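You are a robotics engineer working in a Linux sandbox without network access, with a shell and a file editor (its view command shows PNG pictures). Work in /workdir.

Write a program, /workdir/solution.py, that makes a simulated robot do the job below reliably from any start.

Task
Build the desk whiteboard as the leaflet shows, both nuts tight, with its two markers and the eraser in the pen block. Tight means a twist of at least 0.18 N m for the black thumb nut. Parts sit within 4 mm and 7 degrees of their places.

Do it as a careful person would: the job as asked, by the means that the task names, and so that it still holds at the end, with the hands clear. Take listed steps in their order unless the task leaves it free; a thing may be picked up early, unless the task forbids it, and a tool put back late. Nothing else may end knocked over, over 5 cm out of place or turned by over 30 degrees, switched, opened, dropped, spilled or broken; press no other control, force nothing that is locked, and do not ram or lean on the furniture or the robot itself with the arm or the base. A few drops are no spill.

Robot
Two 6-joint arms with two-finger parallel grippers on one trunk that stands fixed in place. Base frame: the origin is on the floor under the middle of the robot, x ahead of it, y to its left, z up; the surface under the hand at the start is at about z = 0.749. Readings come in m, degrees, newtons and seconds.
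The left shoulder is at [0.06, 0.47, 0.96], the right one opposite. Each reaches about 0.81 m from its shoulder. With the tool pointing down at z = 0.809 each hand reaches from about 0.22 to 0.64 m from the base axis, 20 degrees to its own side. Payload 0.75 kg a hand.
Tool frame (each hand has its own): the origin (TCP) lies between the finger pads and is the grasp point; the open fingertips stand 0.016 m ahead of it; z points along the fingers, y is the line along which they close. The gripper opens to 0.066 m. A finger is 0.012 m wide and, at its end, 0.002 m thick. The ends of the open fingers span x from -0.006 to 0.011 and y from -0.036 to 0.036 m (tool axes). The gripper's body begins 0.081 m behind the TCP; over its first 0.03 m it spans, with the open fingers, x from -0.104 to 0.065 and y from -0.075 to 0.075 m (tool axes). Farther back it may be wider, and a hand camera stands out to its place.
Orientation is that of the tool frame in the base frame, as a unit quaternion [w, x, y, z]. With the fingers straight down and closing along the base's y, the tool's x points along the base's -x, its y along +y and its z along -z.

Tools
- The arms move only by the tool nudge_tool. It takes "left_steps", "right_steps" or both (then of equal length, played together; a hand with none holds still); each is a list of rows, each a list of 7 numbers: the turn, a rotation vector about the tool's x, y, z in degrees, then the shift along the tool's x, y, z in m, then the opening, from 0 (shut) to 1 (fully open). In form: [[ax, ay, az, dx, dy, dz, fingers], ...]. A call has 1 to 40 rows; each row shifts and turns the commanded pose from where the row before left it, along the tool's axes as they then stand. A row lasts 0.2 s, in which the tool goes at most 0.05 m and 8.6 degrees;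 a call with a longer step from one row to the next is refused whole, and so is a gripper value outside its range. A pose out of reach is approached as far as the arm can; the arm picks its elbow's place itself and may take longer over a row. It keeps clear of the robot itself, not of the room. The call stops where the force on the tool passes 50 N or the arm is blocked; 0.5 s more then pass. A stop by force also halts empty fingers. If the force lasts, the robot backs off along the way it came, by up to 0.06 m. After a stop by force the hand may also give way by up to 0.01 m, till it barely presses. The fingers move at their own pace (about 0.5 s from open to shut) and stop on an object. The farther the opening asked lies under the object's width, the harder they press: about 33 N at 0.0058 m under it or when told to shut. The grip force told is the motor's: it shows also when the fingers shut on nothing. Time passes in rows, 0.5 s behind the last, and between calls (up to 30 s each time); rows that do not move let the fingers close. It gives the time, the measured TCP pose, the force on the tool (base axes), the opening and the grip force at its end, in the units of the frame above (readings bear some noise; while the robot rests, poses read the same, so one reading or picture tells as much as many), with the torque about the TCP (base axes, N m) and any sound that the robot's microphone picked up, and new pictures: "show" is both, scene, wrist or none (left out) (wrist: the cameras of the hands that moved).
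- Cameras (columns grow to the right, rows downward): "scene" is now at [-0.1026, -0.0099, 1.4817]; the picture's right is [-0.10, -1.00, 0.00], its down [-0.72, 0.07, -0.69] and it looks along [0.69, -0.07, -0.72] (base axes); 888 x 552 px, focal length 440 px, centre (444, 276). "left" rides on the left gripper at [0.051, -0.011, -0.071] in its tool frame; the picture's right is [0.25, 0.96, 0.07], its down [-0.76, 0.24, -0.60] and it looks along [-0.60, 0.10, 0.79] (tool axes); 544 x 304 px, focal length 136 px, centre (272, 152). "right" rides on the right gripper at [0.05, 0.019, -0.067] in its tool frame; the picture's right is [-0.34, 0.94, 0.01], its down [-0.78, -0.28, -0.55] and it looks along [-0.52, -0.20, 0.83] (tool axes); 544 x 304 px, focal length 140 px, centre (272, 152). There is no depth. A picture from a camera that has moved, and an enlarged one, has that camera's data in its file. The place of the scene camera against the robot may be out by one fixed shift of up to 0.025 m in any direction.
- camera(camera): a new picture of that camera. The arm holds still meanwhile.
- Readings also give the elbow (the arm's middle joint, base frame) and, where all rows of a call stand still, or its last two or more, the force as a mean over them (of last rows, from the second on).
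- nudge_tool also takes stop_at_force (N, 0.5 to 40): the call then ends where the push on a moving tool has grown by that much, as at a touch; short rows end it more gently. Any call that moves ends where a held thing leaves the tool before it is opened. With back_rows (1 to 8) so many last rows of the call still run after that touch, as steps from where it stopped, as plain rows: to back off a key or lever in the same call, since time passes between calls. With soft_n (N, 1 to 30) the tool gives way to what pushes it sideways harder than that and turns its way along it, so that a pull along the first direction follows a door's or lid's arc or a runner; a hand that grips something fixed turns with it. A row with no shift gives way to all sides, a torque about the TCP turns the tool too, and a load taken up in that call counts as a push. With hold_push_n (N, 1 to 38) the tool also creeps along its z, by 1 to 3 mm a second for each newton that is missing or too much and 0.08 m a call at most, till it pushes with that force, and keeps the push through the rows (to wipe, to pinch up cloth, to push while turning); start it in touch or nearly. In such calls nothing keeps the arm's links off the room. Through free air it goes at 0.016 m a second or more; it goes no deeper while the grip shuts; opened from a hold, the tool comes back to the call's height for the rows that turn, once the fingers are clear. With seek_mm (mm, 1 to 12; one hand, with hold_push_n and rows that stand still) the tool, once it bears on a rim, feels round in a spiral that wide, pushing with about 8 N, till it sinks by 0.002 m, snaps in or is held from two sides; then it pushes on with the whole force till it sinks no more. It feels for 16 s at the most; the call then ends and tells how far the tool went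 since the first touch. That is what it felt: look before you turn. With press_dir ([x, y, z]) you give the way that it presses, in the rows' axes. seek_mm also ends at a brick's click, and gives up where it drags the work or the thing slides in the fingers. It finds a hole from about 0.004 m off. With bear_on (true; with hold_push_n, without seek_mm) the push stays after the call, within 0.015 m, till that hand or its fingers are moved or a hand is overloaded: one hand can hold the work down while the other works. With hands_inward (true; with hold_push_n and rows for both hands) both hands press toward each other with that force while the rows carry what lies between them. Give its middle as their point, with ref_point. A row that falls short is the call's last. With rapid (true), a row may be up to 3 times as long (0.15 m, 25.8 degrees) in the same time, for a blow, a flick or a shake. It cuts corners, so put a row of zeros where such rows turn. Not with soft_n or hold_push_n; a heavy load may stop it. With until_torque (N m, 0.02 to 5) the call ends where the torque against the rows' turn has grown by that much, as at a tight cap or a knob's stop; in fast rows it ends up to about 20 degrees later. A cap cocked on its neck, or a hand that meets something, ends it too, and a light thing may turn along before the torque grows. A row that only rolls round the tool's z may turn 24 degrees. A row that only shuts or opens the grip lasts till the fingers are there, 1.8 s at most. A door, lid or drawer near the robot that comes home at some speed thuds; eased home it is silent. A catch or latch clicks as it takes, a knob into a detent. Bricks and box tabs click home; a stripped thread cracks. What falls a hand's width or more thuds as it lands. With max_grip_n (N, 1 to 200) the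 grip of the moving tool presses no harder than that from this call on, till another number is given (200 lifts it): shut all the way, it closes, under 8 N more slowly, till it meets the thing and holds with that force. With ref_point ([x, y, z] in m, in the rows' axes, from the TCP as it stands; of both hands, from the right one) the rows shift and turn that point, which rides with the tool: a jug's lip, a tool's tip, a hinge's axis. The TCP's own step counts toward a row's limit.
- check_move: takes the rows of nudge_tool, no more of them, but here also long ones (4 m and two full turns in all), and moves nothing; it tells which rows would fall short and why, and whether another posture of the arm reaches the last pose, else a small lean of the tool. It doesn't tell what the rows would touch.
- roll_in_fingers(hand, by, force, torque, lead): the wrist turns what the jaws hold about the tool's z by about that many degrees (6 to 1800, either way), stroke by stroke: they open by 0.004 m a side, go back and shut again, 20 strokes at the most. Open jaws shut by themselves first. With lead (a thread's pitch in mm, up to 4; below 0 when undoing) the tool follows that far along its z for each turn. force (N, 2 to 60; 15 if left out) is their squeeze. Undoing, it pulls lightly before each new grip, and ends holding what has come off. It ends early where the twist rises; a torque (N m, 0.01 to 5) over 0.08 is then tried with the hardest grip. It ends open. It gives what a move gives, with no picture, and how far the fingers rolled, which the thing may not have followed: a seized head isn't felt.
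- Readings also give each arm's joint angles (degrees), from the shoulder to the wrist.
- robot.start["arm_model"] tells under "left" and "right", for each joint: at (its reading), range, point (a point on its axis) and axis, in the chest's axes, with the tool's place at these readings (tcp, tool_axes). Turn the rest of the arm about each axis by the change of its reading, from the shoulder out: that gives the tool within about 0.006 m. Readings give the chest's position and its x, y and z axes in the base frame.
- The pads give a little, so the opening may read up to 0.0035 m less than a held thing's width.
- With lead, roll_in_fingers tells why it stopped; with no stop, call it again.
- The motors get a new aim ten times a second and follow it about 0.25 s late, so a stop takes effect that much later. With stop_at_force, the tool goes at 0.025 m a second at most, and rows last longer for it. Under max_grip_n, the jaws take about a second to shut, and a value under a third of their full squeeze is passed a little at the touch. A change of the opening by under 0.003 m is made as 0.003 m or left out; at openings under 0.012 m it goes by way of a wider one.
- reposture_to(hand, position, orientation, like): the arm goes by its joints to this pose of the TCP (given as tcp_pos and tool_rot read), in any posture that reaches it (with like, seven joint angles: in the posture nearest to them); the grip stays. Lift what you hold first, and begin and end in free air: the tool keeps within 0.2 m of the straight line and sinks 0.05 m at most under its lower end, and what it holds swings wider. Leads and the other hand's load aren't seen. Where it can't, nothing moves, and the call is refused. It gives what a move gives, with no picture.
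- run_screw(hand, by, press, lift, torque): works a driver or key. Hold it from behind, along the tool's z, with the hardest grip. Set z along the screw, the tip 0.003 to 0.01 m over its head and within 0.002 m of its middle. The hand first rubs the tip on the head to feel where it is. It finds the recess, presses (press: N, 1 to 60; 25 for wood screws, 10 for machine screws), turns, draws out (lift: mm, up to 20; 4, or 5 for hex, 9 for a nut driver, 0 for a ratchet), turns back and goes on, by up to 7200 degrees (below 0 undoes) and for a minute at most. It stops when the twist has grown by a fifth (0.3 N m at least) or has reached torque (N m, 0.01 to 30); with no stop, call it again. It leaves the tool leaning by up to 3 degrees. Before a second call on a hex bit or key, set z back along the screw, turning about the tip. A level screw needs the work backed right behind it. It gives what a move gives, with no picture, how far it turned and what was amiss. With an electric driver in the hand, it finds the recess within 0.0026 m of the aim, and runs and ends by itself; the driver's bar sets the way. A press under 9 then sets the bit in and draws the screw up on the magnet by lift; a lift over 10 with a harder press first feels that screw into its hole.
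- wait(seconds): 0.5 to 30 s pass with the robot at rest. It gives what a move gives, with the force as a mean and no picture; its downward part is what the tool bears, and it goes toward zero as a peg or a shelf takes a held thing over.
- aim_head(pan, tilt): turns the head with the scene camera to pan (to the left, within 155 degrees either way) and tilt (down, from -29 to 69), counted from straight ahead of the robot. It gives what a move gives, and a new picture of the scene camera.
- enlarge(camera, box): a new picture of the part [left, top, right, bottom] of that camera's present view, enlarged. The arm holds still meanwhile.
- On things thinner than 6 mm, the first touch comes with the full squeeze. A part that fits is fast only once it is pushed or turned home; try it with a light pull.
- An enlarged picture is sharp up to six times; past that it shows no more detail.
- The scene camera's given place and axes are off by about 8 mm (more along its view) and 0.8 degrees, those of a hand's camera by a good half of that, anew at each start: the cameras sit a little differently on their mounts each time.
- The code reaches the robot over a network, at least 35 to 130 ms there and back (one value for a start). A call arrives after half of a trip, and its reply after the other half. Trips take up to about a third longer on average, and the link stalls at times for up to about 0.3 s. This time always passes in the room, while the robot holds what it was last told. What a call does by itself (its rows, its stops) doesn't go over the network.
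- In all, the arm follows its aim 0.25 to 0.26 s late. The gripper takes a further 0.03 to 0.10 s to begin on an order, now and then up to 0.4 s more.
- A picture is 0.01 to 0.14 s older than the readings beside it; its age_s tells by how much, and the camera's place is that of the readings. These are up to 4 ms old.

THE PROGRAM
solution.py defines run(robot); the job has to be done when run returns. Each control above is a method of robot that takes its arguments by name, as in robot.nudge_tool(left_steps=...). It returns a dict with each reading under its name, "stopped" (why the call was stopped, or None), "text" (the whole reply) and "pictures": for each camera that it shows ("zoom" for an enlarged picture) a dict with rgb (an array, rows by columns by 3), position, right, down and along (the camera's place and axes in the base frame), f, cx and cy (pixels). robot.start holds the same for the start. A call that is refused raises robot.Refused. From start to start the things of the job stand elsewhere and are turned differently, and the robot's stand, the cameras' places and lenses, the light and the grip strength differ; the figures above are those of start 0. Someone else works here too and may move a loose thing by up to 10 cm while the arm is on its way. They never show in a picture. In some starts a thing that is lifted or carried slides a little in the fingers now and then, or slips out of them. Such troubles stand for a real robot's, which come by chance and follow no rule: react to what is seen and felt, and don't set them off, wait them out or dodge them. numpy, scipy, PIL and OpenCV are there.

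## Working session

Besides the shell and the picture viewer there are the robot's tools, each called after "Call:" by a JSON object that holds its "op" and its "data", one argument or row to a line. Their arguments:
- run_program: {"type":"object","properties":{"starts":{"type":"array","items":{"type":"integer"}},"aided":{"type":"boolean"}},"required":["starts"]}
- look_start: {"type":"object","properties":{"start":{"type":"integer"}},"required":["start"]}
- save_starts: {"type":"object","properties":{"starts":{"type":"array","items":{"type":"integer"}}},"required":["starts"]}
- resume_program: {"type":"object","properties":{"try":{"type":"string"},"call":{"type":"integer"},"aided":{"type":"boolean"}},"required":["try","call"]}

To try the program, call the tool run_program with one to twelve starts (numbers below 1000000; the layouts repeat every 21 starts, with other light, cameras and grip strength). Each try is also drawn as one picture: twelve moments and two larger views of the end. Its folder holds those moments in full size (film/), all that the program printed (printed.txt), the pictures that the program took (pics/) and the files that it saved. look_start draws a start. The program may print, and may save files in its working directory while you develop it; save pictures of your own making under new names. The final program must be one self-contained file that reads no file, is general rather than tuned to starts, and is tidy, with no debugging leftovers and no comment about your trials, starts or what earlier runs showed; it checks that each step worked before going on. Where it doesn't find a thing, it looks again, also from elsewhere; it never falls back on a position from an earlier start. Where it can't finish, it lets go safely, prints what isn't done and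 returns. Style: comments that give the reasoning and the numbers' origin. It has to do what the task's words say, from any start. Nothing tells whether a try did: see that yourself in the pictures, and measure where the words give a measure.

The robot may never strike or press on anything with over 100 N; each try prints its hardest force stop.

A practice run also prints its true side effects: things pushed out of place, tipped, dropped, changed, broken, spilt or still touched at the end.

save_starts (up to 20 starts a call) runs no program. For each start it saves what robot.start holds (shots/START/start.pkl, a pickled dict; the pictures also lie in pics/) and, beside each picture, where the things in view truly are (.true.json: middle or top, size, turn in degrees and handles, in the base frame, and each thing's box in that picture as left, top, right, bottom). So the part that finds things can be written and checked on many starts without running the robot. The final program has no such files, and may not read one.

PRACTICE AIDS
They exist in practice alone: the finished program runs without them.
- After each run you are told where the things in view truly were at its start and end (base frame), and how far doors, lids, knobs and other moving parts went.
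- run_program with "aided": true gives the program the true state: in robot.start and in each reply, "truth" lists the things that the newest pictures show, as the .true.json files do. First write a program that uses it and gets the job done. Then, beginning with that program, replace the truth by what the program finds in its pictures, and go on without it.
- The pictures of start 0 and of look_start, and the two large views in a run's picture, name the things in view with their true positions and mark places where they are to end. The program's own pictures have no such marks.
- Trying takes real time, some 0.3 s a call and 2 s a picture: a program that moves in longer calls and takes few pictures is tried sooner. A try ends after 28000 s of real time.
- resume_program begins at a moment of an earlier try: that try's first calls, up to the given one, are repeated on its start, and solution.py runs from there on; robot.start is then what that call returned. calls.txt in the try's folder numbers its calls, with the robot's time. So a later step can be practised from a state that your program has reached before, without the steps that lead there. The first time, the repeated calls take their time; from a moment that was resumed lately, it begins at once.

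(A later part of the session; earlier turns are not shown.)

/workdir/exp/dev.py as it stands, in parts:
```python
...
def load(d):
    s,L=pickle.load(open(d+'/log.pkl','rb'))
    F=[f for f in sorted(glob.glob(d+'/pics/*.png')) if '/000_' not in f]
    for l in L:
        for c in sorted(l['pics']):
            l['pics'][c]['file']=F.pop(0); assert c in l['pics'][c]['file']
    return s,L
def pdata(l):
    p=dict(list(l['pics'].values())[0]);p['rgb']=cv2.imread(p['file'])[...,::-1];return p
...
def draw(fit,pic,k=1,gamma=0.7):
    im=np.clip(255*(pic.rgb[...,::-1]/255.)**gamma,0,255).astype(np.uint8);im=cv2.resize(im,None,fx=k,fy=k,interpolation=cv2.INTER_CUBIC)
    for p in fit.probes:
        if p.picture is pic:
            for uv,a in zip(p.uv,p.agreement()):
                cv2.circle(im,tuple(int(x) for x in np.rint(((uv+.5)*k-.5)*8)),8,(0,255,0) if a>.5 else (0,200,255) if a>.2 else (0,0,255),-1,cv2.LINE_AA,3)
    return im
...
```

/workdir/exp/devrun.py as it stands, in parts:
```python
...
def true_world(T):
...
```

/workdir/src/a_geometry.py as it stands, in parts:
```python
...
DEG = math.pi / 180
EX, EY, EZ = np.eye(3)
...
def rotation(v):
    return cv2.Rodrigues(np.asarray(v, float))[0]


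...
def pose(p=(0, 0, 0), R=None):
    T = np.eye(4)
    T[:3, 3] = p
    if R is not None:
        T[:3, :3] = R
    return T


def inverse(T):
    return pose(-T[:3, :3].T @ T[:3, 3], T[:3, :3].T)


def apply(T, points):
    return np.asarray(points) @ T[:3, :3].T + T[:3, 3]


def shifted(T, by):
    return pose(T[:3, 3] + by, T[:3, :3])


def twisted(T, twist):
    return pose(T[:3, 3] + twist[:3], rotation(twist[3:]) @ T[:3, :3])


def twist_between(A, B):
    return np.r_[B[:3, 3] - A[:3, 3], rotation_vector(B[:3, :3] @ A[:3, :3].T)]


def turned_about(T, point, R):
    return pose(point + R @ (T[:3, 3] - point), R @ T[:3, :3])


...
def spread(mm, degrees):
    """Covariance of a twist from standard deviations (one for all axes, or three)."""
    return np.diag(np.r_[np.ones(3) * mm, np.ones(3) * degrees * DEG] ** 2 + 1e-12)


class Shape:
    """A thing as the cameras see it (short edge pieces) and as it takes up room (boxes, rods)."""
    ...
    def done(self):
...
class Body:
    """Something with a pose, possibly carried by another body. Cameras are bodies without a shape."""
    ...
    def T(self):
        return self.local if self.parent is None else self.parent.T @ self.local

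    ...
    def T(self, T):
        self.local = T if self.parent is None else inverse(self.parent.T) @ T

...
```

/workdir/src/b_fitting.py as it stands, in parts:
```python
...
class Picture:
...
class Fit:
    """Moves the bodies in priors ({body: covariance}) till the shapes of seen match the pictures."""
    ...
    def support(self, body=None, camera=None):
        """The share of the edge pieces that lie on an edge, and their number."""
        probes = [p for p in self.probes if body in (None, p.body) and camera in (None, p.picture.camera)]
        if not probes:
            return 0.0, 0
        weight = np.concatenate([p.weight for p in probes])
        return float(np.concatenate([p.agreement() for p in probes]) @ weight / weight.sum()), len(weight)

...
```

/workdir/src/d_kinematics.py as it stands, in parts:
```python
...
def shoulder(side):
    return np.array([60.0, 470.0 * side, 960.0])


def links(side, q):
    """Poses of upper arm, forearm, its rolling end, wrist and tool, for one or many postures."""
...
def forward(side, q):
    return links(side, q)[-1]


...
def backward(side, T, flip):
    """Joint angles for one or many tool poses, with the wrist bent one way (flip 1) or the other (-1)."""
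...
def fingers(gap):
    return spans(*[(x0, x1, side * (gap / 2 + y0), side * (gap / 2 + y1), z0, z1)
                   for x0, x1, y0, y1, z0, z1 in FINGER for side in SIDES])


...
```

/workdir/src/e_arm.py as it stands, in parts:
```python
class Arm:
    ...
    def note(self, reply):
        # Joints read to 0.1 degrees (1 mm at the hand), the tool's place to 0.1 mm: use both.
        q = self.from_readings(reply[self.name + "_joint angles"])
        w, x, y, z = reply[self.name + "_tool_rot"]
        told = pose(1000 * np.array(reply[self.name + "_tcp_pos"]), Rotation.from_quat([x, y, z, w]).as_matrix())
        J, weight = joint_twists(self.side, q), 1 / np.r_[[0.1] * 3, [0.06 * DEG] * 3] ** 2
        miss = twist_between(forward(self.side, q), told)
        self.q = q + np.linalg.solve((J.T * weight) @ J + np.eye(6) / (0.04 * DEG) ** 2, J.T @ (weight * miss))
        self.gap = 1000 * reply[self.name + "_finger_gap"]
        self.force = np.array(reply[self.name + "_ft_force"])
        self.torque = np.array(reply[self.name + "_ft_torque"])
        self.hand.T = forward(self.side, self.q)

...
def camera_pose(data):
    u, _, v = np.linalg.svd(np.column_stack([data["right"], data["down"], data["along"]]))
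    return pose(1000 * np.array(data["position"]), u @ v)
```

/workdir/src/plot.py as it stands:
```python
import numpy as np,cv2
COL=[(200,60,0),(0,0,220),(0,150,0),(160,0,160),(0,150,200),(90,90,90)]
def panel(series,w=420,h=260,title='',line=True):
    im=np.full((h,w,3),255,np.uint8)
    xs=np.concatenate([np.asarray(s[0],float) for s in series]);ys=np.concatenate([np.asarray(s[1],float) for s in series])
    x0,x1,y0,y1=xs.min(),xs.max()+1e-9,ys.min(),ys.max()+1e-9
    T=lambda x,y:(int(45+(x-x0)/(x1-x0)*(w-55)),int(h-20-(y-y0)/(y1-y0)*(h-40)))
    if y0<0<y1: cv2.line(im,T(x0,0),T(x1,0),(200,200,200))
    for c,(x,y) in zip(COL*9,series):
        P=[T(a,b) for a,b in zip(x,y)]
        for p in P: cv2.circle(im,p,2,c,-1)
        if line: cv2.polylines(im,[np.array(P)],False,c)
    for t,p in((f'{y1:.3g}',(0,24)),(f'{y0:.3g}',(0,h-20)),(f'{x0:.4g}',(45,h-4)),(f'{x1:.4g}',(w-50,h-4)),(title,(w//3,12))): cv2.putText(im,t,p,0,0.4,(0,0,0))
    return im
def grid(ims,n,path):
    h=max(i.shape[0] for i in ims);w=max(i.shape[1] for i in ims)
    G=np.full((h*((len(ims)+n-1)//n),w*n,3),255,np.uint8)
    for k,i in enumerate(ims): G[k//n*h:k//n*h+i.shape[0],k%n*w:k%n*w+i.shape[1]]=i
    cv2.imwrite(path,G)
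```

Call:
{"op": "run_program", "data": {
  "starts": [8,5,15],
  "aided": true
}}

```text
start 8: the program ran to its end; ended at 425 s after 227 calls; force stops 0; side effects: none; picture: runs/010_start8/film.png
truly, at the start (base frame, m): grooved post middle [0.511, 0.18, 0.866], turned 174.0 degrees; grooved post middle [0.432, 0.188, 0.866], turned 174.0 degrees; cross rail middle [0.406, 0.13, 0.774], turned 163.0 degrees; cork strip middle [0.351, -0.426, 0.774], turned 174.0 degrees; cross rail middle [0.408, 0.083, 0.774], turned -9.0 degrees; white panel middle [0.344, -0.491, 0.809], turned 174.0 degrees; top bar middle [0.409, 0.022, 0.773], turned 179.0 degrees; yellow sign middle [0.33, -0.097, 0.775], turned -86.0 degrees; pen block middle [0.281, -0.123, 0.771], turned 84.0 degrees; slim blue marker middle [0.352, 0.196, 0.817], turned -72.0 degrees; slim red marker middle [0.288, 0.202, 0.817], turned 151.0 degrees; green eraser middle [0.292, -0.374, 0.773], turned -43.0 degrees; black thumb nut middle [0.514, -0.28, 0.764], turned 138.0 degrees; black thumb nut middle [0.318, -0.222, 0.764], turned -16.0 degrees; memo board foot middle [0.437, -0.164, 0.778], turned -96.0 degrees; framing board middle [0.377, -0.158, 0.766], turned -96.0 degrees
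truly, at the end (base frame, m): grooved post middle [0.511, 0.18, 0.866], turned 174.0 degrees; grooved post middle [0.432, 0.188, 0.866], turned 174.0 degrees; cross rail middle [0.406, 0.13, 0.774], turned 163.0 degrees; cork strip middle [0.351, -0.426, 0.774], turned 174.0 degrees; cross rail middle [0.408, 0.083, 0.774], turned -9.0 degrees; white panel middle [0.344, -0.491, 0.809], turned 174.0 degrees; top bar middle [0.409, 0.022, 0.773], turned 179.0 degrees; yellow sign middle [0.33, -0.097, 0.775], turned -86.0 degrees; pen block middle [0.281, -0.123, 0.771], turned 84.0 degrees; slim blue marker middle [0.352, 0.196, 0.817], turned -72.0 degrees; slim red marker middle [0.288, 0.202, 0.817], turned 151.0 degrees; green eraser middle [0.292, -0.374, 0.773], turned -43.0 degrees; black thumb nut middle [0.514, -0.28, 0.764], turned 138.0 degrees; black thumb nut middle [0.318, -0.222, 0.764], turned -16.0 degrees
9 q [ 41.78  25.05  89.67 -20.32  50.85 -97.35] err [ 0.08 -0.22 -0.08 -0.11  0.44  0.66] minq4 0
right 2 10 275.8 q [  48.63   29.98   72.1    -3.28   73.31 -157.7 ] err [-0.15 -0.36  0.61 -0.52 -0.47  0.29] minq4 52
right 2 48 287.9 q [ 52.79  12.76  97.09 163.63 -29.18  10.68] err [ 0.08  0.99  0.   -1.53  0.27  0.93] minq4 1
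right 2 37 297.3 q [ 48.14  10.66 115.2  -38.38  39.4  -34.12] err [ 0.07  0.84 -0.31 -0.6  -0.1   0.54] minq4 1
right 2 40 307.2 q [  2.53   1.26 108.71  13.44  63.59 158.63] err [ 0.01  0.54  0.76  0.22 -0.37 -0.33] minq4 40
right 2 10 311.2 q [ -1.37  -9.76 145.59  49.79  57.05  73.49] err [ 0.66  0.67 -0.28  0.61 -0.48 -0.27] minq4 57
right 2 41 322.0 q [  15.08   13.98  116.12   19.32   34.41 -169.38] err [ 0.03 -0.49  0.36  0.01  0.09  0.41] minq4 34
right 2 38 331.6 q [ 36.05   3.12 132.51 160.1  -26.47 -33.43] err [-0.09  0.39 -0.1  -0.98  0.24  0.86] minq4 1
right 2 8 335.1 q [ 68.24  19.89  98.02 131.7  -69.29  29.11] err [ 0.26 -0.09  0.36 -0.42 -0.33  0.39] minq4 30
right 3 40 345.3 q [ 69.89  19.28 117.76 -52.88  69.72  30.52] err [-0.38  0.06 -0.84 -0.61  0.48  0.07] minq4 1
right 2 11 349.4 q [ 34.13  -8.54 139.46 -18.14  16.35 -70.46] err [ 0.41  0.28 -0.43 -1.92  0.65  2.18] minq4 16
right 2 36 358.6 q [ 39.16  -2.77 120.07   9.49  52.67 154.77] err [-0.22 -0.55  0.5  -0.58 -0.16  0.04] minq4 17
right 2 42 369.5 q [  47.99   34.91   82.36   18.11   56.33 -132.3 ] err [-0.18 -0.55  0.74 -0.48 -0.1   0.31] minq4 53
right 2 6 372.7 q [  41.64    9.49  102.72    0.14   55.34 -114.55] err [ 0.43  0.65 -0.01 -0.23 -0.35  0.39] minq4 55
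right 2 5 375.6 q [ 53.63   1.42 126.13 -37.32  41.44 -75.99] err [ 0.25  0.72 -0.65 -0.15  0.93  0.5 ] minq4 41
right 2 7 379.0 q [  47.53   22.08  111.12  -23.58   19.6  -122.39] err [ 0.14 -0.39  0.28 -2.01  0.7   1.8 ] minq4 20
right 2 46 390.7 q [ 29.63  10.47 104.81   1.49  48.77 154.88] err [-0.02  0.52  0.64  0.03 -0.28 -0.27] minq4 20
right 3 35 399.7 q [  56.24    9.78  132.51  136.59  -45.01 -150.06] err [ 0.14 -0.63  0.51 -0.29 -0.06  0.47] minq4 0
right 2 35 408.6 q [ 44.01   5.97  96.79  -4.64  72.5  161.7 ] err [-0.1   0.36  0.84  0.15 -0.26 -0.17] minq4 1
right 2 23 415.2 q [50.36 32.47 57.38  4.19 88.   12.44] err [-0.08 -0.2   0.3  -0.61  0.1   0.66] minq4 73
right 2 18 420.7 q [ 20.93   7.55 106.48  -0.98  63.3   98.16] err [ 0.24  0.52  0.03  0.08 -0.08  0.05] minq4 63
right 2 11 424.9 q [-20. -35. 100.   0.  80.   0.] err [-2.11  0.34  0.42  1.91  0.08 -1.57] minq4 64

start 5: the program ran to its end; ended at 383 s after 226 calls; force stops 0; side effects: none; picture: runs/010_start5/film.png
truly, at the start (base frame, m): grooved post middle [0.592, 0.334, 0.859], turned 176.0 degrees; grooved post middle [0.513, 0.339, 0.859], turned 174.0 degrees; cross rail middle [0.488, 0.292, 0.768], turned 180.0 degrees; cork strip middle [0.461, -0.273, 0.768], turned -164.0 degrees; cross rail middle [0.486, 0.232, 0.768], turned 1.0 degrees; white panel middle [0.451, -0.337, 0.803], turned 176.0 degrees; top bar middle [0.497, 0.182, 0.767], turned -169.0 degrees; yellow sign middle [0.52, -0.297, 0.769], turned 175.0 degrees; pen block middle [0.316, 0.042, 0.765], turned -95.0 degrees; slim blue marker middle [0.369, 0.348, 0.81], turned 80.0 degrees; slim red marker middle [0.434, 0.344, 0.81], turned -84.0 degrees; green eraser middle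 [0.4, -0.131, 0.767], turned -31.0 degrees; black thumb nut middle [0.48, -0.228, 0.758], turned 9.0 degrees; black thumb nut middle [0.43, 0.092, 0.758], turned 130.0 degrees; framing board middle [0.471, -0.006, 0.76], turned -94.0 degrees; memo board foot middle [0.531, -0.009, 0.772], turned -94.0 degrees
truly, at the end (base frame, m): grooved post middle [0.592, 0.334, 0.859], turned 176.0 degrees; grooved post middle [0.513, 0.339, 0.859], turned 174.0 degrees; cross rail middle [0.488, 0.292, 0.768], turned 180.0 degrees; cork strip middle [0.461, -0.273, 0.768], turned -164.0 degrees; cross rail middle [0.486, 0.232, 0.768], turned 1.0 degrees; white panel middle [0.451, -0.337, 0.803], turned 176.0 degrees; top bar middle [0.497, 0.182, 0.767], turned -169.0 degrees; yellow sign middle [0.52, -0.297, 0.769], turned 175.0 degrees; pen block middle [0.316, 0.042, 0.765], turned -95.0 degrees; slim blue marker middle [0.369, 0.348, 0.81], turned 80.0 degrees; slim red marker middle [0.434, 0.344, 0.81], turned -84.0 degrees; green eraser middle [0.4, -0.131, 0.767], turned -31.0 degrees; black thumb nut middle [0.48, -0.228, 0.758], turned 9.0 degrees; black thumb nut middle [0.43, 0.092, 0.758], turned 130.0 degrees
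 minq4 34
right 2 29 235.7 q [ 41.71  25.04  92.51  -2.64  52.93 -62.94] err [-0.12  1.25 -0.32 -0.05 -0.03  0.15] minq4 34
right 2 35 244.6 q [ 31.43  28.85  67.79  -5.17  62.61 163.97] err [ 0.03 -0.03 -0.06  0.43  0.23 -0.35] minq4 53
right 2 28 252.4 q [ 62.37  31.27  69.71 151.72 -64.61 164.49] err [ 0.2  -0.29  0.15 -0.33 -0.27  0.32] minq4 0
right 2 47 264.3 q [ 31.83  37.68  78.94   9.55  54.65 -34.3 ] err [ 0.19 -0.37 -0.5   0.57 -0.23  0.23] minq4 1
right 2 18 269.9 q [ 39.03  16.87  84.41  -9.5   65.55 100.99] err [-0.26  1.17 -0.31  0.4  -0.38 -0.07] minq4 55
right 2 18 275.4 q [ 36.24  48.86  48.18  -3.7   75.18 -22.05] err [ 0.2  -0.26  0.42  0.14 -0.09  0.66] minq4 66
right 2 7 278.8 q [40.54 63.8  33.1   1.35 58.76 12.53] err [-0.08  0.39 -0.91  0.01  1.12 -0.12] minq4 59
right 3 46 290.7 q [  10.86   -1.86  120.24 -122.34  -55.7  -136.45] err [ 0.02  0.83  0.38  1.47  0.2  -0.81] minq4 1
right 3 58 304.9 q [16.15 25.4  90.58 38.55 72.77 96.51] err [ 0.14 -0.45  0.63  0.31 -0.36 -0.4 ] minq4 1
right 2 39 314.7 q [  42.74    4.52  105.51   -2.98   44.94 -119.37] err [-0.11  0.8  -0.09  0.01  0.19  0.89] minq4 45
right 2 10 318.6 q [ 23.92  13.94  92.16  18.42  72.44 -96.51] err [ 0.17 -0.55  1.    0.27 -0.46 -0.27] minq4 46
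right 2 7 322.0 q [ 45.62  33.26  59.54  14.49  69.09 -35.06] err [-0.1  -0.07  0.06  0.13  0.43 -0.02] minq4 69
right 2 29 329.8 q [ 48.88  28.99 104.23  62.74 -16.99 107.81] err [ 0.1   1.42 -0.73  0.77  0.11 -0.21] minq4 1
right 2 36 339.0 q [ 35.99  37.92  44.96   1.12  90.66 -88.76] err [ 0.11  0.32 -0.21  0.4   0.16  0.26] minq4 1
right 2 5 341.9 q [  29.31   33.     76.04    0.27   70.45 -118.76] err [ 0.29  1.64 -0.5   0.46  0.15  0.17] minq4 70
right 2 32 350.4 q [28.27 21.53 84.77  4.81 65.24 94.64] err [ 0.02  1.07  0.23  0.49 -0.37 -0.13] minq4 65
right 2 36 359.5 q [  35.21   19.8    80.3     9.84   70.68 -146.57] err [-0.4   0.85  0.99  0.31 -0.65 -0.03] minq4 65
right 2 6 362.7 q [  39.48   40.58   53.98    9.15   53.11 -127.13] err [-0.27 -1.32  2.61  0.37 -0.63 -0.27] minq4 53
right 2 7 366.0 q [  43.41   39.17   68.08  -10.67   32.22 -144.74] err [-0.25  0.12 -0.5   0.79  0.28  0.05] minq4 32
right 2 29 373.8 q [44.53 45.59 66.55 14.67 45.91 29.24] err [-0.1  -0.1   0.04  0.14  0.17 -0.41] minq4 32
right 2 8 377.4 q [37.28 39.31 70.1   0.98 53.27 73.63] err [ 0.07  1.38  0.1   0.59 -0.5  -0.32] minq4 46
right 2 17 382.7 q [-20. -35. 100.   0.  80.   0.] err [-3.11  0.14  0.91  2.81 -0.5  -2.47] minq4 54

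start 15: the program ran to its end; ended at 428 s after 232 calls; force stops 0; side effects: none; picture: runs/010_start15/film.png
truly, at the start (base frame, m): grooved post middle [0.547, 0.4, 0.857], turned -85.0 degrees; grooved post middle [0.446, 0.401, 0.857], turned -169.0 degrees; cross rail middle [0.432, 0.339, 0.769], turned -172.0 degrees; cork strip middle [0.499, -0.196, 0.769], turned -175.0 degrees; cross rail middle [0.451, 0.278, 0.769], turned 8.0 degrees; white panel middle [0.504, -0.258, 0.802], turned -175.0 degrees; top bar middle [0.45, 0.234, 0.768], turned -171.0 degrees; yellow sign middle [0.408, -0.167, 0.77], turned -154.0 degrees; pen block middle [0.369, 0.101, 0.766], turned -78.0 degrees; slim blue marker middle [0.333, 0.383, 0.81], turned -91.0 degrees; slim red marker middle [0.395, 0.388, 0.81], turned 119.0 degrees; green eraser middle [0.428, -0.103, 0.768], turned 30.0 degrees; black thumb nut middle [0.534, -0.229, 0.76], turned 81.0 degrees; black thumb nut middle [0.426, 0.163, 0.76], turned 83.0 degrees; framing board middle [0.478, 0.06, 0.762], turned -85.0 degrees; memo board foot middle [0.535, 0.065, 0.772], turned -85.0 degrees
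truly, at the end (base frame, m): grooved post middle [0.547, 0.4, 0.857], turned -85.0 degrees; grooved post middle [0.446, 0.401, 0.857], turned -169.0 degrees; cross rail middle [0.432, 0.339, 0.769], turned -172.0 degrees; cork strip middle [0.499, -0.196, 0.769], turned -175.0 degrees; cross rail middle [0.451, 0.278, 0.769], turned 8.0 degrees; white panel middle [0.504, -0.258, 0.802], turned -175.0 degrees; top bar middle [0.45, 0.234, 0.768], turned -171.0 degrees; yellow sign middle [0.408, -0.167, 0.77], turned -154.0 degrees; pen block middle [0.369, 0.101, 0.766], turned -78.0 degrees; slim blue marker middle [0.333, 0.383, 0.81], turned -91.0 degrees; slim red marker middle [0.395, 0.388, 0.81], turned 119.0 degrees; green eraser middle [0.428, -0.103, 0.768], turned 30.0 degrees; black thumb nut middle [0.534, -0.229, 0.76], turned 81.0 degrees; black thumb nut middle [0.426, 0.163, 0.76], turned 83.0 degrees
86   86.3  -159.74  -52.95  -37.5 ] err [-0.13 -0.38 -0.    0.75  0.54 -0.09] minq4 19
right 2 25 261.6 q [ 33.85  36.34  58.19 -16.95  70.21 -79.93] err [ 0.05 -0.45  0.69  0.16 -0.21  0.23] minq4 2
right 2 17 267.0 q [  52.32   33.25   70.54  -51.8    62.29 -149.85] err [-0.16  0.97  0.11  0.39 -0.01  0.34] minq4 62
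right 2 16 272.2 q [  27.73   13.74  109.76   37.69   30.3  -149.67] err [-0.17  0.75  0.19  1.53 -0.12 -1.41] minq4 30
right 2 42 283.1 q [ 31.3   37.57  46.84  17.67  78.28 165.16] err [-0.3  -0.64  1.09  0.33 -0.36 -0.12] minq4 31
right 2 21 289.1 q [23.67 14.63 84.13 17.07 74.3  13.38] err [-0.21  0.67  0.34  0.71 -0.14 -0.24] minq4 74
right 2 12 293.4 q [42.32 24.02 90.32 60.8  18.95 54.64] err [-0.18 -0.72  0.17  1.11  0.13 -0.93] minq4 19
right 2 23 299.8 q [ 57.46  43.66  83.19 104.85 -37.8  168.3 ] err [-0.17 -0.46  0.43 -0.18  0.   -0.  ] minq4 0
right 2 70 316.3 q [  63.38   47.76   71.22 -100.91   23.98 -118.99] err [-0.18 -0.48  0.62  0.2  -0.16  0.37] minq4 0
right 2 65 331.9 q [ 43.61  51.06  31.14 168.87 -66.4   60.21] err [ 0.18 -0.37  1.04 -0.14  0.32  0.11] minq4 0
right 2 64 347.4 q [  51.15   34.11   91.56  -54.07   45.6  -155.17] err [-0.14  0.94 -0.23  0.59 -0.27  0.39] minq4 0
right 2 10 351.3 q [  37.64    4.29  123.53  -34.98   17.4  -125.04] err [ 0.32  0.48 -0.12 -0.73  0.32  0.94] minq4 17
right 2 14 356.2 q [  37.46   11.62  103.84 -108.31  -36.32 -114.5 ] err [-0.01 -0.74  1.24  1.2   0.45 -0.9 ] minq4 0
right 2 16 361.4 q [  49.28   44.58   65.76   -0.46   54.87 -158.61] err [-0.04 -0.55  0.85 -0.1  -0.46  0.22] minq4 3
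right 2 33 369.8 q [34.3  40.98 72.24  8.4  51.97 48.99] err [ 0.06  1.33 -0.15  0.41  0.02 -0.47] minq4 52
right 2 14 374.7 q [ 41.24   4.94 120.65 124.81  17.49  15.58] err [-0.22  0.49 -0.03  0.62  0.21 -0.54] minq4 17
right 2 43 385.7 q [  41.47   26.03   98.05 -151.83  -20.66   -2.73] err [-0.07 -0.4   0.5   0.64  0.09 -0.06] minq4 0
right 2 15 390.7 q [  47.61   46.28   65.11  -49.5    57.12 -139.  ] err [-0.2  -0.33  0.59 -0.08 -0.33  0.8 ] minq4 2
right 2 17 395.9 q [ 57.09  40.82  50.61 -23.08  82.07 -39.74] err [-0.16  1.42  0.49 -0.18 -0.11 -0.26] minq4 58
right 2 43 407.0 q [ 43.04  33.74  89.65 148.95 -35.83  68.84] err [ 0.05  1.31 -0.51  0.37  0.32 -0.32] minq4 1
right 2 48 419.1 q [  33.6    60.36   25.84 -158.73  -81.54   30.17] err [-0.2   0.02 -0.12  0.54 -0.21 -0.07] minq4 36
right 2 34 427.9 q [-20. -35. 100.   0.  80.   0.] err [-2.99  0.14  0.6   2.52 -0.73 -2.18] minq4 2
```

```bash
cd /workdir
cat >> exp/dev.py <<'E'
exec(open('/workdir/exp/devrun.py').read())
E
cat > exp/cal1.py <<'E'
exec(open('/workdir/exp/dev.py').read())
def handshape(gap):
    s=Shape();s.boxes=[np.r_[h,0] for h in fingers(gap)];return s.done()
out={};ims=[]
for n in (8,5,15):
    s,L=load(f'runs/010_start{n}');sc,B=true_world(s['truth']);P=[l for l in L if l['pics']]
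    cam=Body('scene',None,camera_pose(pdata(P[0])));SP=[Picture(pdata(l),cam) for l in P[:4]]
    Fit(SP[1:2],B,B,{cam:spread(15,1.2)},tries=24);f=Fit(SP[2:],B,B,{cam:spread(3,.3)})
    for b in B[2:]: Fit(SP[2:],[b],B,{b:spread([1,1,.05],[.1,.1,.6])},tries=4)
    D=[]
    for l,l2 in zip(P[4::2],P[5::2]):
        h=l['extra']['hand'];sd=1 if h=='left' else -1;q=l['extra']['q']
        a=np.array(s['arm_model'][h]['at'])[[0,1,3,4,5,6]]*[-sd,1,1,-sd,1,-sd]*DEG
        mount=inverse(forward(sd,a))@camera_pose(s['pictures'][h])
        C=camera_pose(pdata(l));hand=Body('hand',handshape(66),C@inverse(mount),margin=3);c=Body(h,None,mount,hand)
        p1,p2=Picture(pdata(l),c),Picture(pdata(l2),c);t0=time.time()
        Fit([p1],B,B+[hand],{hand:spread(9,3)},tries=30,rounds=3,spacing=6)
        f=Fit([p1,p2],B,B+[hand],{hand:spread(2,.5)},tries=4,spacing=7)
        e=twist_between(C@inverse(mount),hand.T);R=hand.T[:3,:3]
        print(n,h[0],'sup %.2f %d'%f.support(),'%.1fs'%(time.time()-t0),e[:3],R.T@e[3:]/DEG,'q',np.rint(q/DEG))
        D.append(dict(side=sd,q=q,aim=l['extra']['aim'],mount=mount,C=c.T,Cread=C,sup=f.support()[0],cov=f.cov))
        if len(D)%13==0: ims+=[draw(f,p1),draw(f,p2)]
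    out[n]=D
pickle.dump(out,open('exp/cal.pkl','wb'));grid(ims[:16],4,'v/p.png')
E
export OMP_NUM_THREADS=1 OPENBLAS_NUM_THREADS=1; python3 exp/cal1.py > /tmp/cal1.txt; awk 'NR%3==0' /tmp/cal1.txt | head -36
```

```text
8 l sup 0.69 1025 0.3s [0.12 4.01 1.66] [-0.66  0.7   3.53] q [-47.  10.  92.   5.  58. 153.]
8 l sup 0.73 687 0.3s [ 5.64 -2.07  4.35] [0.79 0.75 3.6 ] q [ -51.   28.   74.  -19.   53. -119.]
8 l sup 0.73 711 0.3s [-3.58 -3.58  6.71] [0.59 0.62 3.47] q [-55.  23.  83. 144. -43. 160.]
8 l sup 0.76 428 0.2s [-0.87  3.19 -0.19] [-0.65  0.49  3.72] q [-57.  64.  31. -38.  59. 153.]
8 l sup 0.77 466 0.3s [4.33 0.51 2.07] [0.03 0.9  3.66] q [ -56.   45.   56.  -15.   57. -156.]
8 l sup 0.73 954 0.3s [1.45 3.77 1.47] [-0.54  0.59  3.32] q [-58.   1. 112.   6.  25. 149.]
8 l sup 0.74 571 0.3s [-4.64 -8.62  1.88] [ 1.01 -0.81  3.48] q [-62.  33.  89.  15.  46. -30.]
8 l sup 0.74 244 0.2s [3.25 5.26 0.73] [0.42 0.36 3.23] q [ -65.   22.  104.  -50.  -27. -168.]
8 r sup 0.70 414 0.3s [ 3.98  6.05 -1.47] [0.05 0.43 1.02] q [ 61.  13.  97. -38.  80.  -9.]
8 r sup 0.71 575 0.3s [-4.84  7.32 -0.24] [-0.32 -0.06  1.11] q [  36.  -23.  136.   -3.   45. -104.]
8 r sup 0.72 492 0.3s [-8.38 -2.1  -1.16] [-0.23 -0.22  0.93] q [  48.   30.   73.   -4.   73. -157.]
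8 r sup 0.69 765 0.3s [-10.1   -0.26  -0.6 ] [ 0.18 -0.01  1.1 ] q [  3.   2. 109.  14.  63. 158.]
8 r sup 0.67 457 0.2s [-2.95 -7.29 -2.09] [-0.34  0.05  1.11] q [ 36.   4. 132. 159. -26. -32.]
8 r sup 0.69 584 0.3s [-2.23  7.46  0.56] [-0.17  0.4   1.03] q [ 35.  -8. 139. -20.  17. -68.]
8 r sup 0.73 596 0.3s [-5.88  4.96 -0.65] [-0.28 -0.17  1.09] q [  42.   10.  103.   -0.   55. -114.]
8 r sup 0.73 398 0.2s [-7.41 -5.26 -2.6 ] [ 0.03 -0.28  1.06] q [ 30.  11. 105.   2.  48. 155.]
8 r sup 0.70 608 0.3s [ 8.34  1.14 -0.56] [0.06 0.16 0.89] q [50. 32. 58.  4. 88. 13.]
5 l sup 0.63 600 0.3s [ 3.31 -1.49  1.29] [0.4  0.54 3.3 ] q [-32.  41.  71.   4.  62.  73.]
5 l sup 0.72 479 0.3s [-1.3  -1.46  0.18] [ 1.23 -1.21  3.39] q [ -30.   49.   58.  -14.   60. -154.]
5 l sup 0.66 823 0.3s [ 3.21 -0.3   1.66] [0.95 0.74 2.86] q [-34.  19.  76.  -0.  85. 101.]
5 l sup 0.75 407 0.2s [-2.89 -2.42  0.82] [ 0.99 -0.16  3.56] q [-55.  41.  74.  38.  34. 170.]
5 l sup 0.73 754 0.3s [ 0.61 -4.72  2.18] [1.45 0.81 3.05] q [-51.  23. 113.  71.  54. 130.]
5 l sup 0.71 658 0.3s [ 0.41 -1.4   1.04] [ 1.61 -0.39  3.34] q [-34.  35.  77.  -6.  62. 162.]
5 l sup 0.76 759 0.3s [-0.38 -5.76  2.1 ] [-0.04  0.82  3.32] q [-56.  22. 120.  86.  43.  70.]
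5 l sup 0.73 269 0.2s [-2.1   0.05  0.68] [ 1.9  -1.26  3.17] q [ -51.   46.   61.   -8.   69. -163.]
5 l sup 0.70 526 0.3s [-0.5   0.29  2.96] [ 0.66 -1.32  3.08] q [-64.  44.  61.  31.  61. -92.]
5 r sup 0.70 770 0.3s [-15.26   5.09  -7.25] [-0.8  -1.79 -6.67] q [ 44.  37.  85. 111.  28.  95.]
5 r sup 0.69 468 0.3s [-3.18  6.88  3.58] [ 2.7  2.3 -6. ] q [ 42.  26.  92.  -3.  53. -63.]
5 r sup 0.71 480 0.3s [-3.83  5.13  1.85] [ 3.13  0.93 -6.06] q [ 32.  37.  78.  10.  55. -34.]
5 r sup 0.82 171 0.2s [-4.35  8.51  3.99] [ 2.71 -1.56 -5.55] q [40. 64. 32.  1. 60. 12.]
5 r sup 0.73 788 0.3s [-3.04  5.52  4.62] [ 0.27  2.98 -6.32] q [  43.    5.  105.   -3.   45. -119.]
5 r sup 0.74 547 0.3s [-11.19   9.82   6.88] [-0.34  2.1  -7.02] q [ 49.  30. 104.  64. -17. 108.]
5 r sup 0.75 715 0.3s [-0.59  4.08  2.37] [-1.53 -3.02 -5.31] q [28. 23. 85.  5. 65. 95.]
5 r sup 0.71 478 0.3s [-8.55  8.95  6.37] [-0.24  2.67 -6.88] q [  43.   39.   68.  -10.   32. -145.]
15 l sup 0.70 533 0.3s [-1.   -6.59 -2.18] [0.1  0.59 0.65] q [-54.  39.  82.  67.  21. 115.]
15 l sup 0.71 687 0.3s [ -3.   -10.08  -0.91] [-0.52  1.28  0.37] q [-57.  26. 112. 154.  28.  77.]
```

View /workdir/v/p.png

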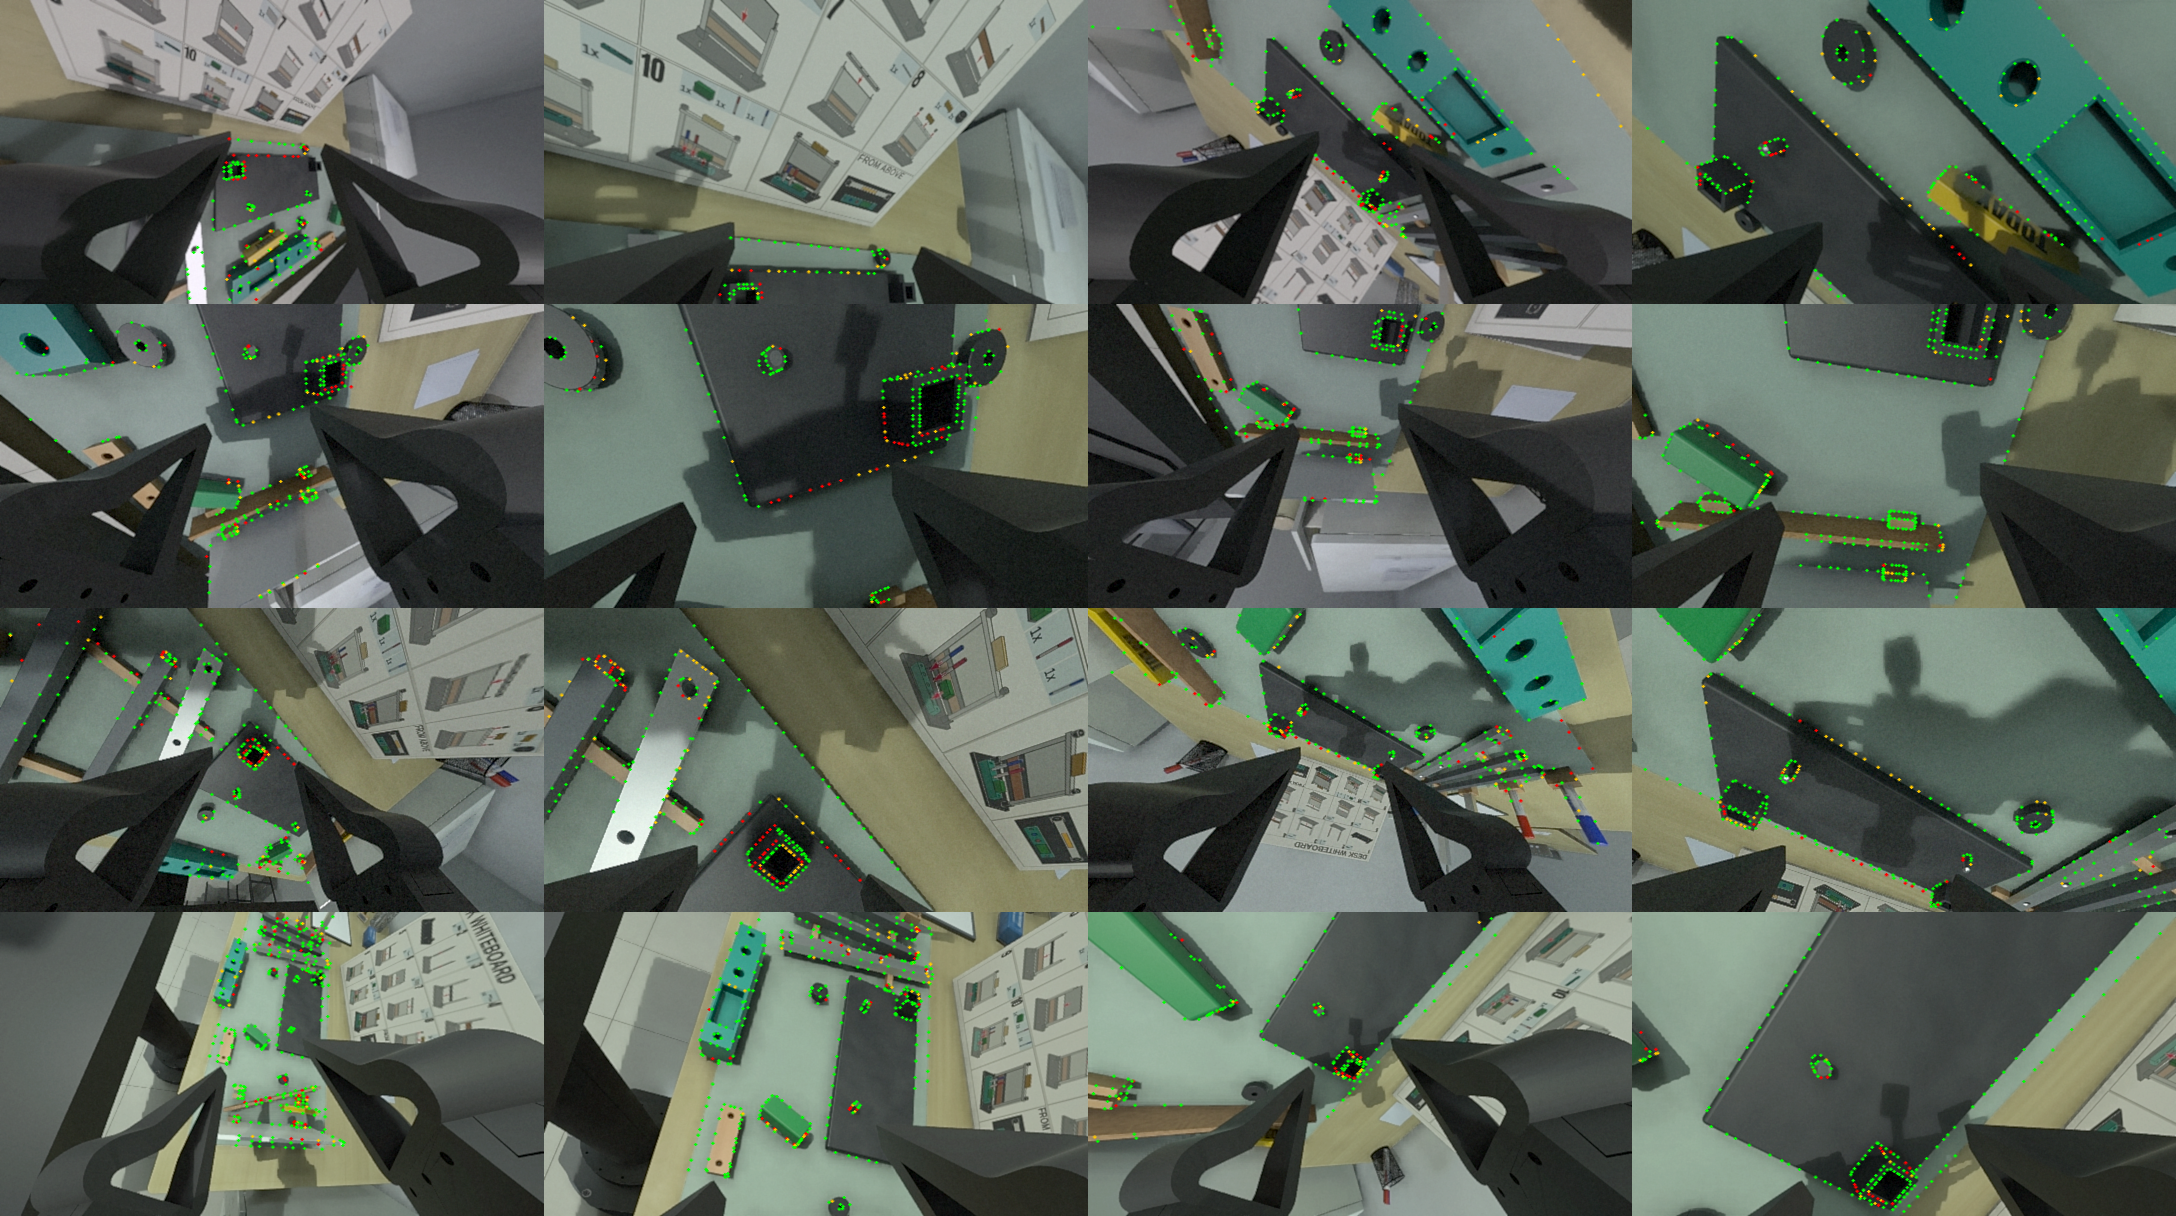

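```bash
cd /workdir && cat > exp/cal2.py <<'E'
exec(open('/workdir/exp/dev.py').read())
from scipy.optimize import least_squares
out=pickle.load(open('exp/cal.pkl','rb'))
def grav(side,q):
    L=links(side,q);pts=[(apply(L[0],[20,0,200]),.8),(apply(L[1],[0,0,130]),.35),(apply(L[2],[0,0,-50]),.4),(apply(L[4],[-10,0,-110]),.8)]
    ax=[EZ,L[0][:3,1],L[1][:3,1],L[2][:3,2],L[3][:3,1],L[4][:3,2]];o=[L[0],L[0],L[1],L[2],L[3],L[4]];first=[0,0,1,2,3,3]
    return np.array([sum(np.cross(p-o[j][:3,3],[0,0,-m*9.81e-3])@ax[j] for p,m in pts[first[j]:]) for j in range(6)])
def model(x,d,use):
    g=d['g'];q=d['q']+x[3:9]*DEG
    if 'f' in use: q=q+x[15:21]*g*DEG
    if 'b' in use: q=q+x[21:27]*np.tanh((d['q']-d['aim'])/DEG/.1)*DEG
    if 's' in use: q=q+x[27:33]*(d['q']-np.array([0,.3,1.6,0,1,0]))*DEG
    if 'h' in use: q=q+(x[33:39]*np.sin(d['q'])+x[39:45]*np.cos(d['q']))*DEG
    if 'H' in use: q=q+(x[45:51]*np.sin(2*d['q'])+x[51:57]*np.cos(2*d['q']))*DEG
    if 'g' in use: q=q+x[57:63]*np.tanh(g/.03)*DEG
    T=shifted(forward(d['side'],q),x[:3])
    if 't' in use: T=turned_about(T,shoulder(d['side']),rotation(np.r_[x[63:65],0]*DEG))
    return T@twisted(d['mount'],np.r_[x[9:12],x[12:15]*DEG])
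sd=np.r_[[3]*3,[1,1,1,2,2,4],[4]*3,[.5]*3,[1]*6,[.3]*6,[1]*6,[1]*12,[.5]*12,[.3]*6,[.5]*2]
for use in sys.argv[1:]:
  print('==',use)
  for n in out:
    for side in (1,-1):
        D=[d for d in out[n] if d['side']==side and d['sup']>.55]
        for d in D: d['g']=grav(side,d['q'])
        def res(x,raw=False):
            E=np.array([twist_between(model(x,d,use)@inverse(d['mount']),d['C']@inverse(d['mount'])) for d in D]);E[:,3:]/=DEG
            return E if raw else np.r_[(E/[.6,.6,.6,.15,.15,.15]).ravel(),x/sd]
        x=least_squares(res,np.zeros(65),loss='soft_l1').x;E=res(x,True)
        print(n,side,len(D),'rms',np.sqrt((E**2).mean(0)))
        if use==sys.argv[-1]:
            print('   base',x[:3],'off',x[3:9],'he',x[9:15],x[63:]);
            print('  ',*[f'{k} {x[i:i+6]}' for k,i in (('f',15),('b',21),('s',27),('h',33),('h',39),('H',45),('H',51),('g',57)) if k in use])
E
export OMP_NUM_THREADS=1 OPENBLAS_NUM_THREADS=1; time python3 exp/cal2.py x f fb fbg fbsh fbgt
```

```text
== x
8 1 26 rms [0.38 0.33 0.4  0.1  0.1  0.05]
8 -1 26 rms [0.38 0.24 0.29 0.11 0.13 0.06]
5 1 26 rms [0.71 0.4  0.43 0.12 0.19 0.05]
5 -1 26 rms [0.44 0.29 0.31 0.09 0.14 0.07]
15 1 26 rms [0.56 0.43 0.42 0.1  0.18 0.08]
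15 -1 24 rms [0.61 0.48 0.4  0.16 0.18 0.08]
== f
8 1 26 rms [0.38 0.32 0.39 0.09 0.1  0.05]
8 -1 26 rms [0.38 0.24 0.29 0.1  0.13 0.06]
5 1 26 rms [0.68 0.4  0.44 0.12 0.19 0.05]
5 -1 26 rms [0.45 0.29 0.29 0.09 0.14 0.07]
15 1 26 rms [0.58 0.42 0.44 0.1  0.16 0.08]
15 -1 24 rms [0.63 0.46 0.45 0.13 0.17 0.08]
== fb
8 1 26 rms [0.37 0.3  0.36 0.09 0.1  0.05]
8 -1 26 rms [0.37 0.22 0.28 0.1  0.12 0.06]
5 1 26 rms [0.66 0.38 0.43 0.11 0.19 0.06]
5 -1 26 rms [0.46 0.28 0.28 0.09 0.14 0.07]
15 1 26 rms [0.58 0.42 0.44 0.1  0.16 0.08]
15 -1 24 rms [0.65 0.5  0.45 0.12 0.15 0.08]
== fbg
8 1 26 rms [0.36 0.31 0.37 0.09 0.1  0.05]
8 -1 26 rms [0.37 0.22 0.28 0.1  0.12 0.06]
5 1 26 rms [0.66 0.38 0.43 0.11 0.19 0.06]
5 -1 26 rms [0.46 0.29 0.28 0.09 0.14 0.07]
15 1 26 rms [0.58 0.43 0.44 0.1  0.16 0.08]
15 -1 24 rms [0.64 0.47 0.45 0.12 0.15 0.08]
== fbsh
8 1 26 rms [0.37 0.27 0.35 0.09 0.09 0.05]
8 -1 26 rms [0.36 0.25 0.27 0.09 0.12 0.05]
5 1 26 rms [0.7  0.4  0.36 0.11 0.17 0.05]
5 -1 26 rms [0.42 0.22 0.28 0.07 0.14 0.07]
15 1 26 rms [0.52 0.36 0.42 0.11 0.16 0.07]
15 -1 24 rms [0.63 0.5  0.42 0.1  0.13 0.07]
== fbgt
8 1 26 rms [0.37 0.27 0.35 0.09 0.09 0.05]
   base [-1.13  2.32  0.93] off [-0.13  0.04 -0.11 -0.48 -0.67  3.67] he [-1.6  -5.64  0.01  0.24 -0.16  0.09] [-0.02  0.13]
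   f [ 0.    0.   -0.07  0.02  0.18  0.04] b [-0.01 -0.01  0.01 -0.01 -0.01  0.01] g [ 0.    0.   -0.01  0.02 -0.04  0.03]
8 -1 26 rms [0.36 0.24 0.26 0.09 0.11 0.05]
   base [-1.7   1.2  -0.23] off [-0.39  0.4  -0.15  0.21  0.28  0.57] he [-8.05 -3.04  0.13  0.06 -0.04  0.02] [ 0.08 -0.25]
   f [-0.   -0.02  0.    0.07 -0.04 -0.03] b [-0.02 -0.01  0.    0.02 -0.   -0.02] g [ 0.    0.03 -0.01  0.    0.   -0.05]
5 1 26 rms [0.66 0.38 0.43 0.11 0.19 0.05]
   base [ 3.08  1.77 -0.45] off [-0.74 -0.05  0.09  1.27  0.26  1.93] he [ 0.34  2.48 -1.37  0.54 -0.5  -0.01] [ 0.07 -0.05]
   f [-0.    0.01 -0.06 -0.12  0.05 -0.  ] b [-0.02  0.    0.01 -0.03  0.01  0.  ] g [-0.   -0.    0.01  0.01 -0.03  0.04]
5 -1 26 rms [0.46 0.26 0.29 0.08 0.13 0.07]
   base [-7.16  5.64 -0.65] off [ 0.87 -0.34  0.06 -3.8  -1.47 -2.82] he [-0.45  1.46 -2.95  0.1   0.32 -0.06] [-0.19  0.22]
   f [-0.    0.    0.    0.17 -0.04  0.02] b [-0.01 -0.01  0.    0.01  0.01 -0.01] g [-0.   -0.03  0.01 -0.03  0.    0.03]
15 1 26 rms [0.58 0.4  0.41 0.1  0.16 0.08]
   base [-2.5  -5.05  0.36] off [-0.31  0.04 -0.03  2.35  0.2  -1.82] he [-2.01 -1.14  3.43 -0.21 -0.2  -0.  ] [0.2 0.1]
   f [-0.   -0.01  0.    0.14 -0.04 -0.03] b [-0.    0.01  0.01  0.    0.03  0.  ] g [-0.    0.   -0.   -0.02 -0.02 -0.02]
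15 -1 24 rms [0.56 0.38 0.27 0.11 0.12 0.06]
   base [-2.21 -0.72  0.39] off [ 1.85 -0.65  0.16 -4.32 -2.    0.63] he [ 2.04  3.13  0.21 -0.23 -0.27 -0.02] [-0.2  0.6]
   f [-0.   -0.01  0.01 -0.03  0.1   0.01] b [ 0.   -0.   -0.01 -0.02  0.04  0.02] g [ 0.   -0.05  0.01  0.01 -0.01  0.06]
real	1m41.158s
user	1m41.061s
sys	0m0.068s
```

```bash
cd /workdir
cat > exp/cal3.py <<'E'
exec(open('/workdir/exp/dev.py').read())
src=open('exp/cal2.py').read();exec(src[src.index('def grav'):src.index('def model')])
ims=[]
for n in (8,5,15):
    s,L=load(f'runs/010_start{n}')
    for h,sd in (('left',1),('right',-1)):
        X=[]
        for i,l in enumerate(L):
            if l['name']=='wait' and l['extra'].get('hand')==h:
                rows=L[i-1]['args'][h+'_steps'];aim=l['extra']['aim'];T=forward(sd,aim)
                for r in rows[::-1][:3]: T=T@inverse(pose(np.array(r[3:6])*1e3,rotation(np.array(r[:3])*DEG)))
                d=(aim-backward(sd,T,np.sign(aim[4])))/DEG
                r0=L[i-1]['r'];r1=l['r']
                X.append((d,(l['extra']['q']-aim)/DEG,grav(sd,aim),np.array(r1[h+'_tcp_pos'])-r0[h+'_tcp_pos']))
        d,e,g,cr=(np.array(x) for x in zip(*X))
        print(n,h,'creep',np.abs(cr).max(0)*1e3)
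        for j in range(6):
            k=np.abs(d[:,j])>.15;A=np.c_[g[:,j],-np.sign(d[:,j]),np.ones(len(d))][k]
            c=np.linalg.solve(A.T@A+np.diag([.01,0,1]),A.T@e[k,j]);print('   j',j,k.sum(),c,'res %.2f'%np.std(e[k,j]-A@c),'g %.2f..%.2f'%(g[:,j].min(),g[:,j].max())) if h=='left' else 0
            if n!=8: ims.append(panel([(np.cbrt(d[:,j]),e[:,j])],300,200,f'{n}{h[0]} j{j}',line=False))
grid(ims,6,'v/p.png')
E
python3 exp/cal3.py
```

```text
Traceback (most recent call last):
  File "/workdir/exp/cal3.py", line 10, in <module>
    rows=L[i-1]['args'][h+'_steps'];aim=l['extra']['aim'];T=forward(sd,aim)
         ~~~~~~~~~~~~~~^^^^^^^^^^^^
KeyError: 'left_steps'
```

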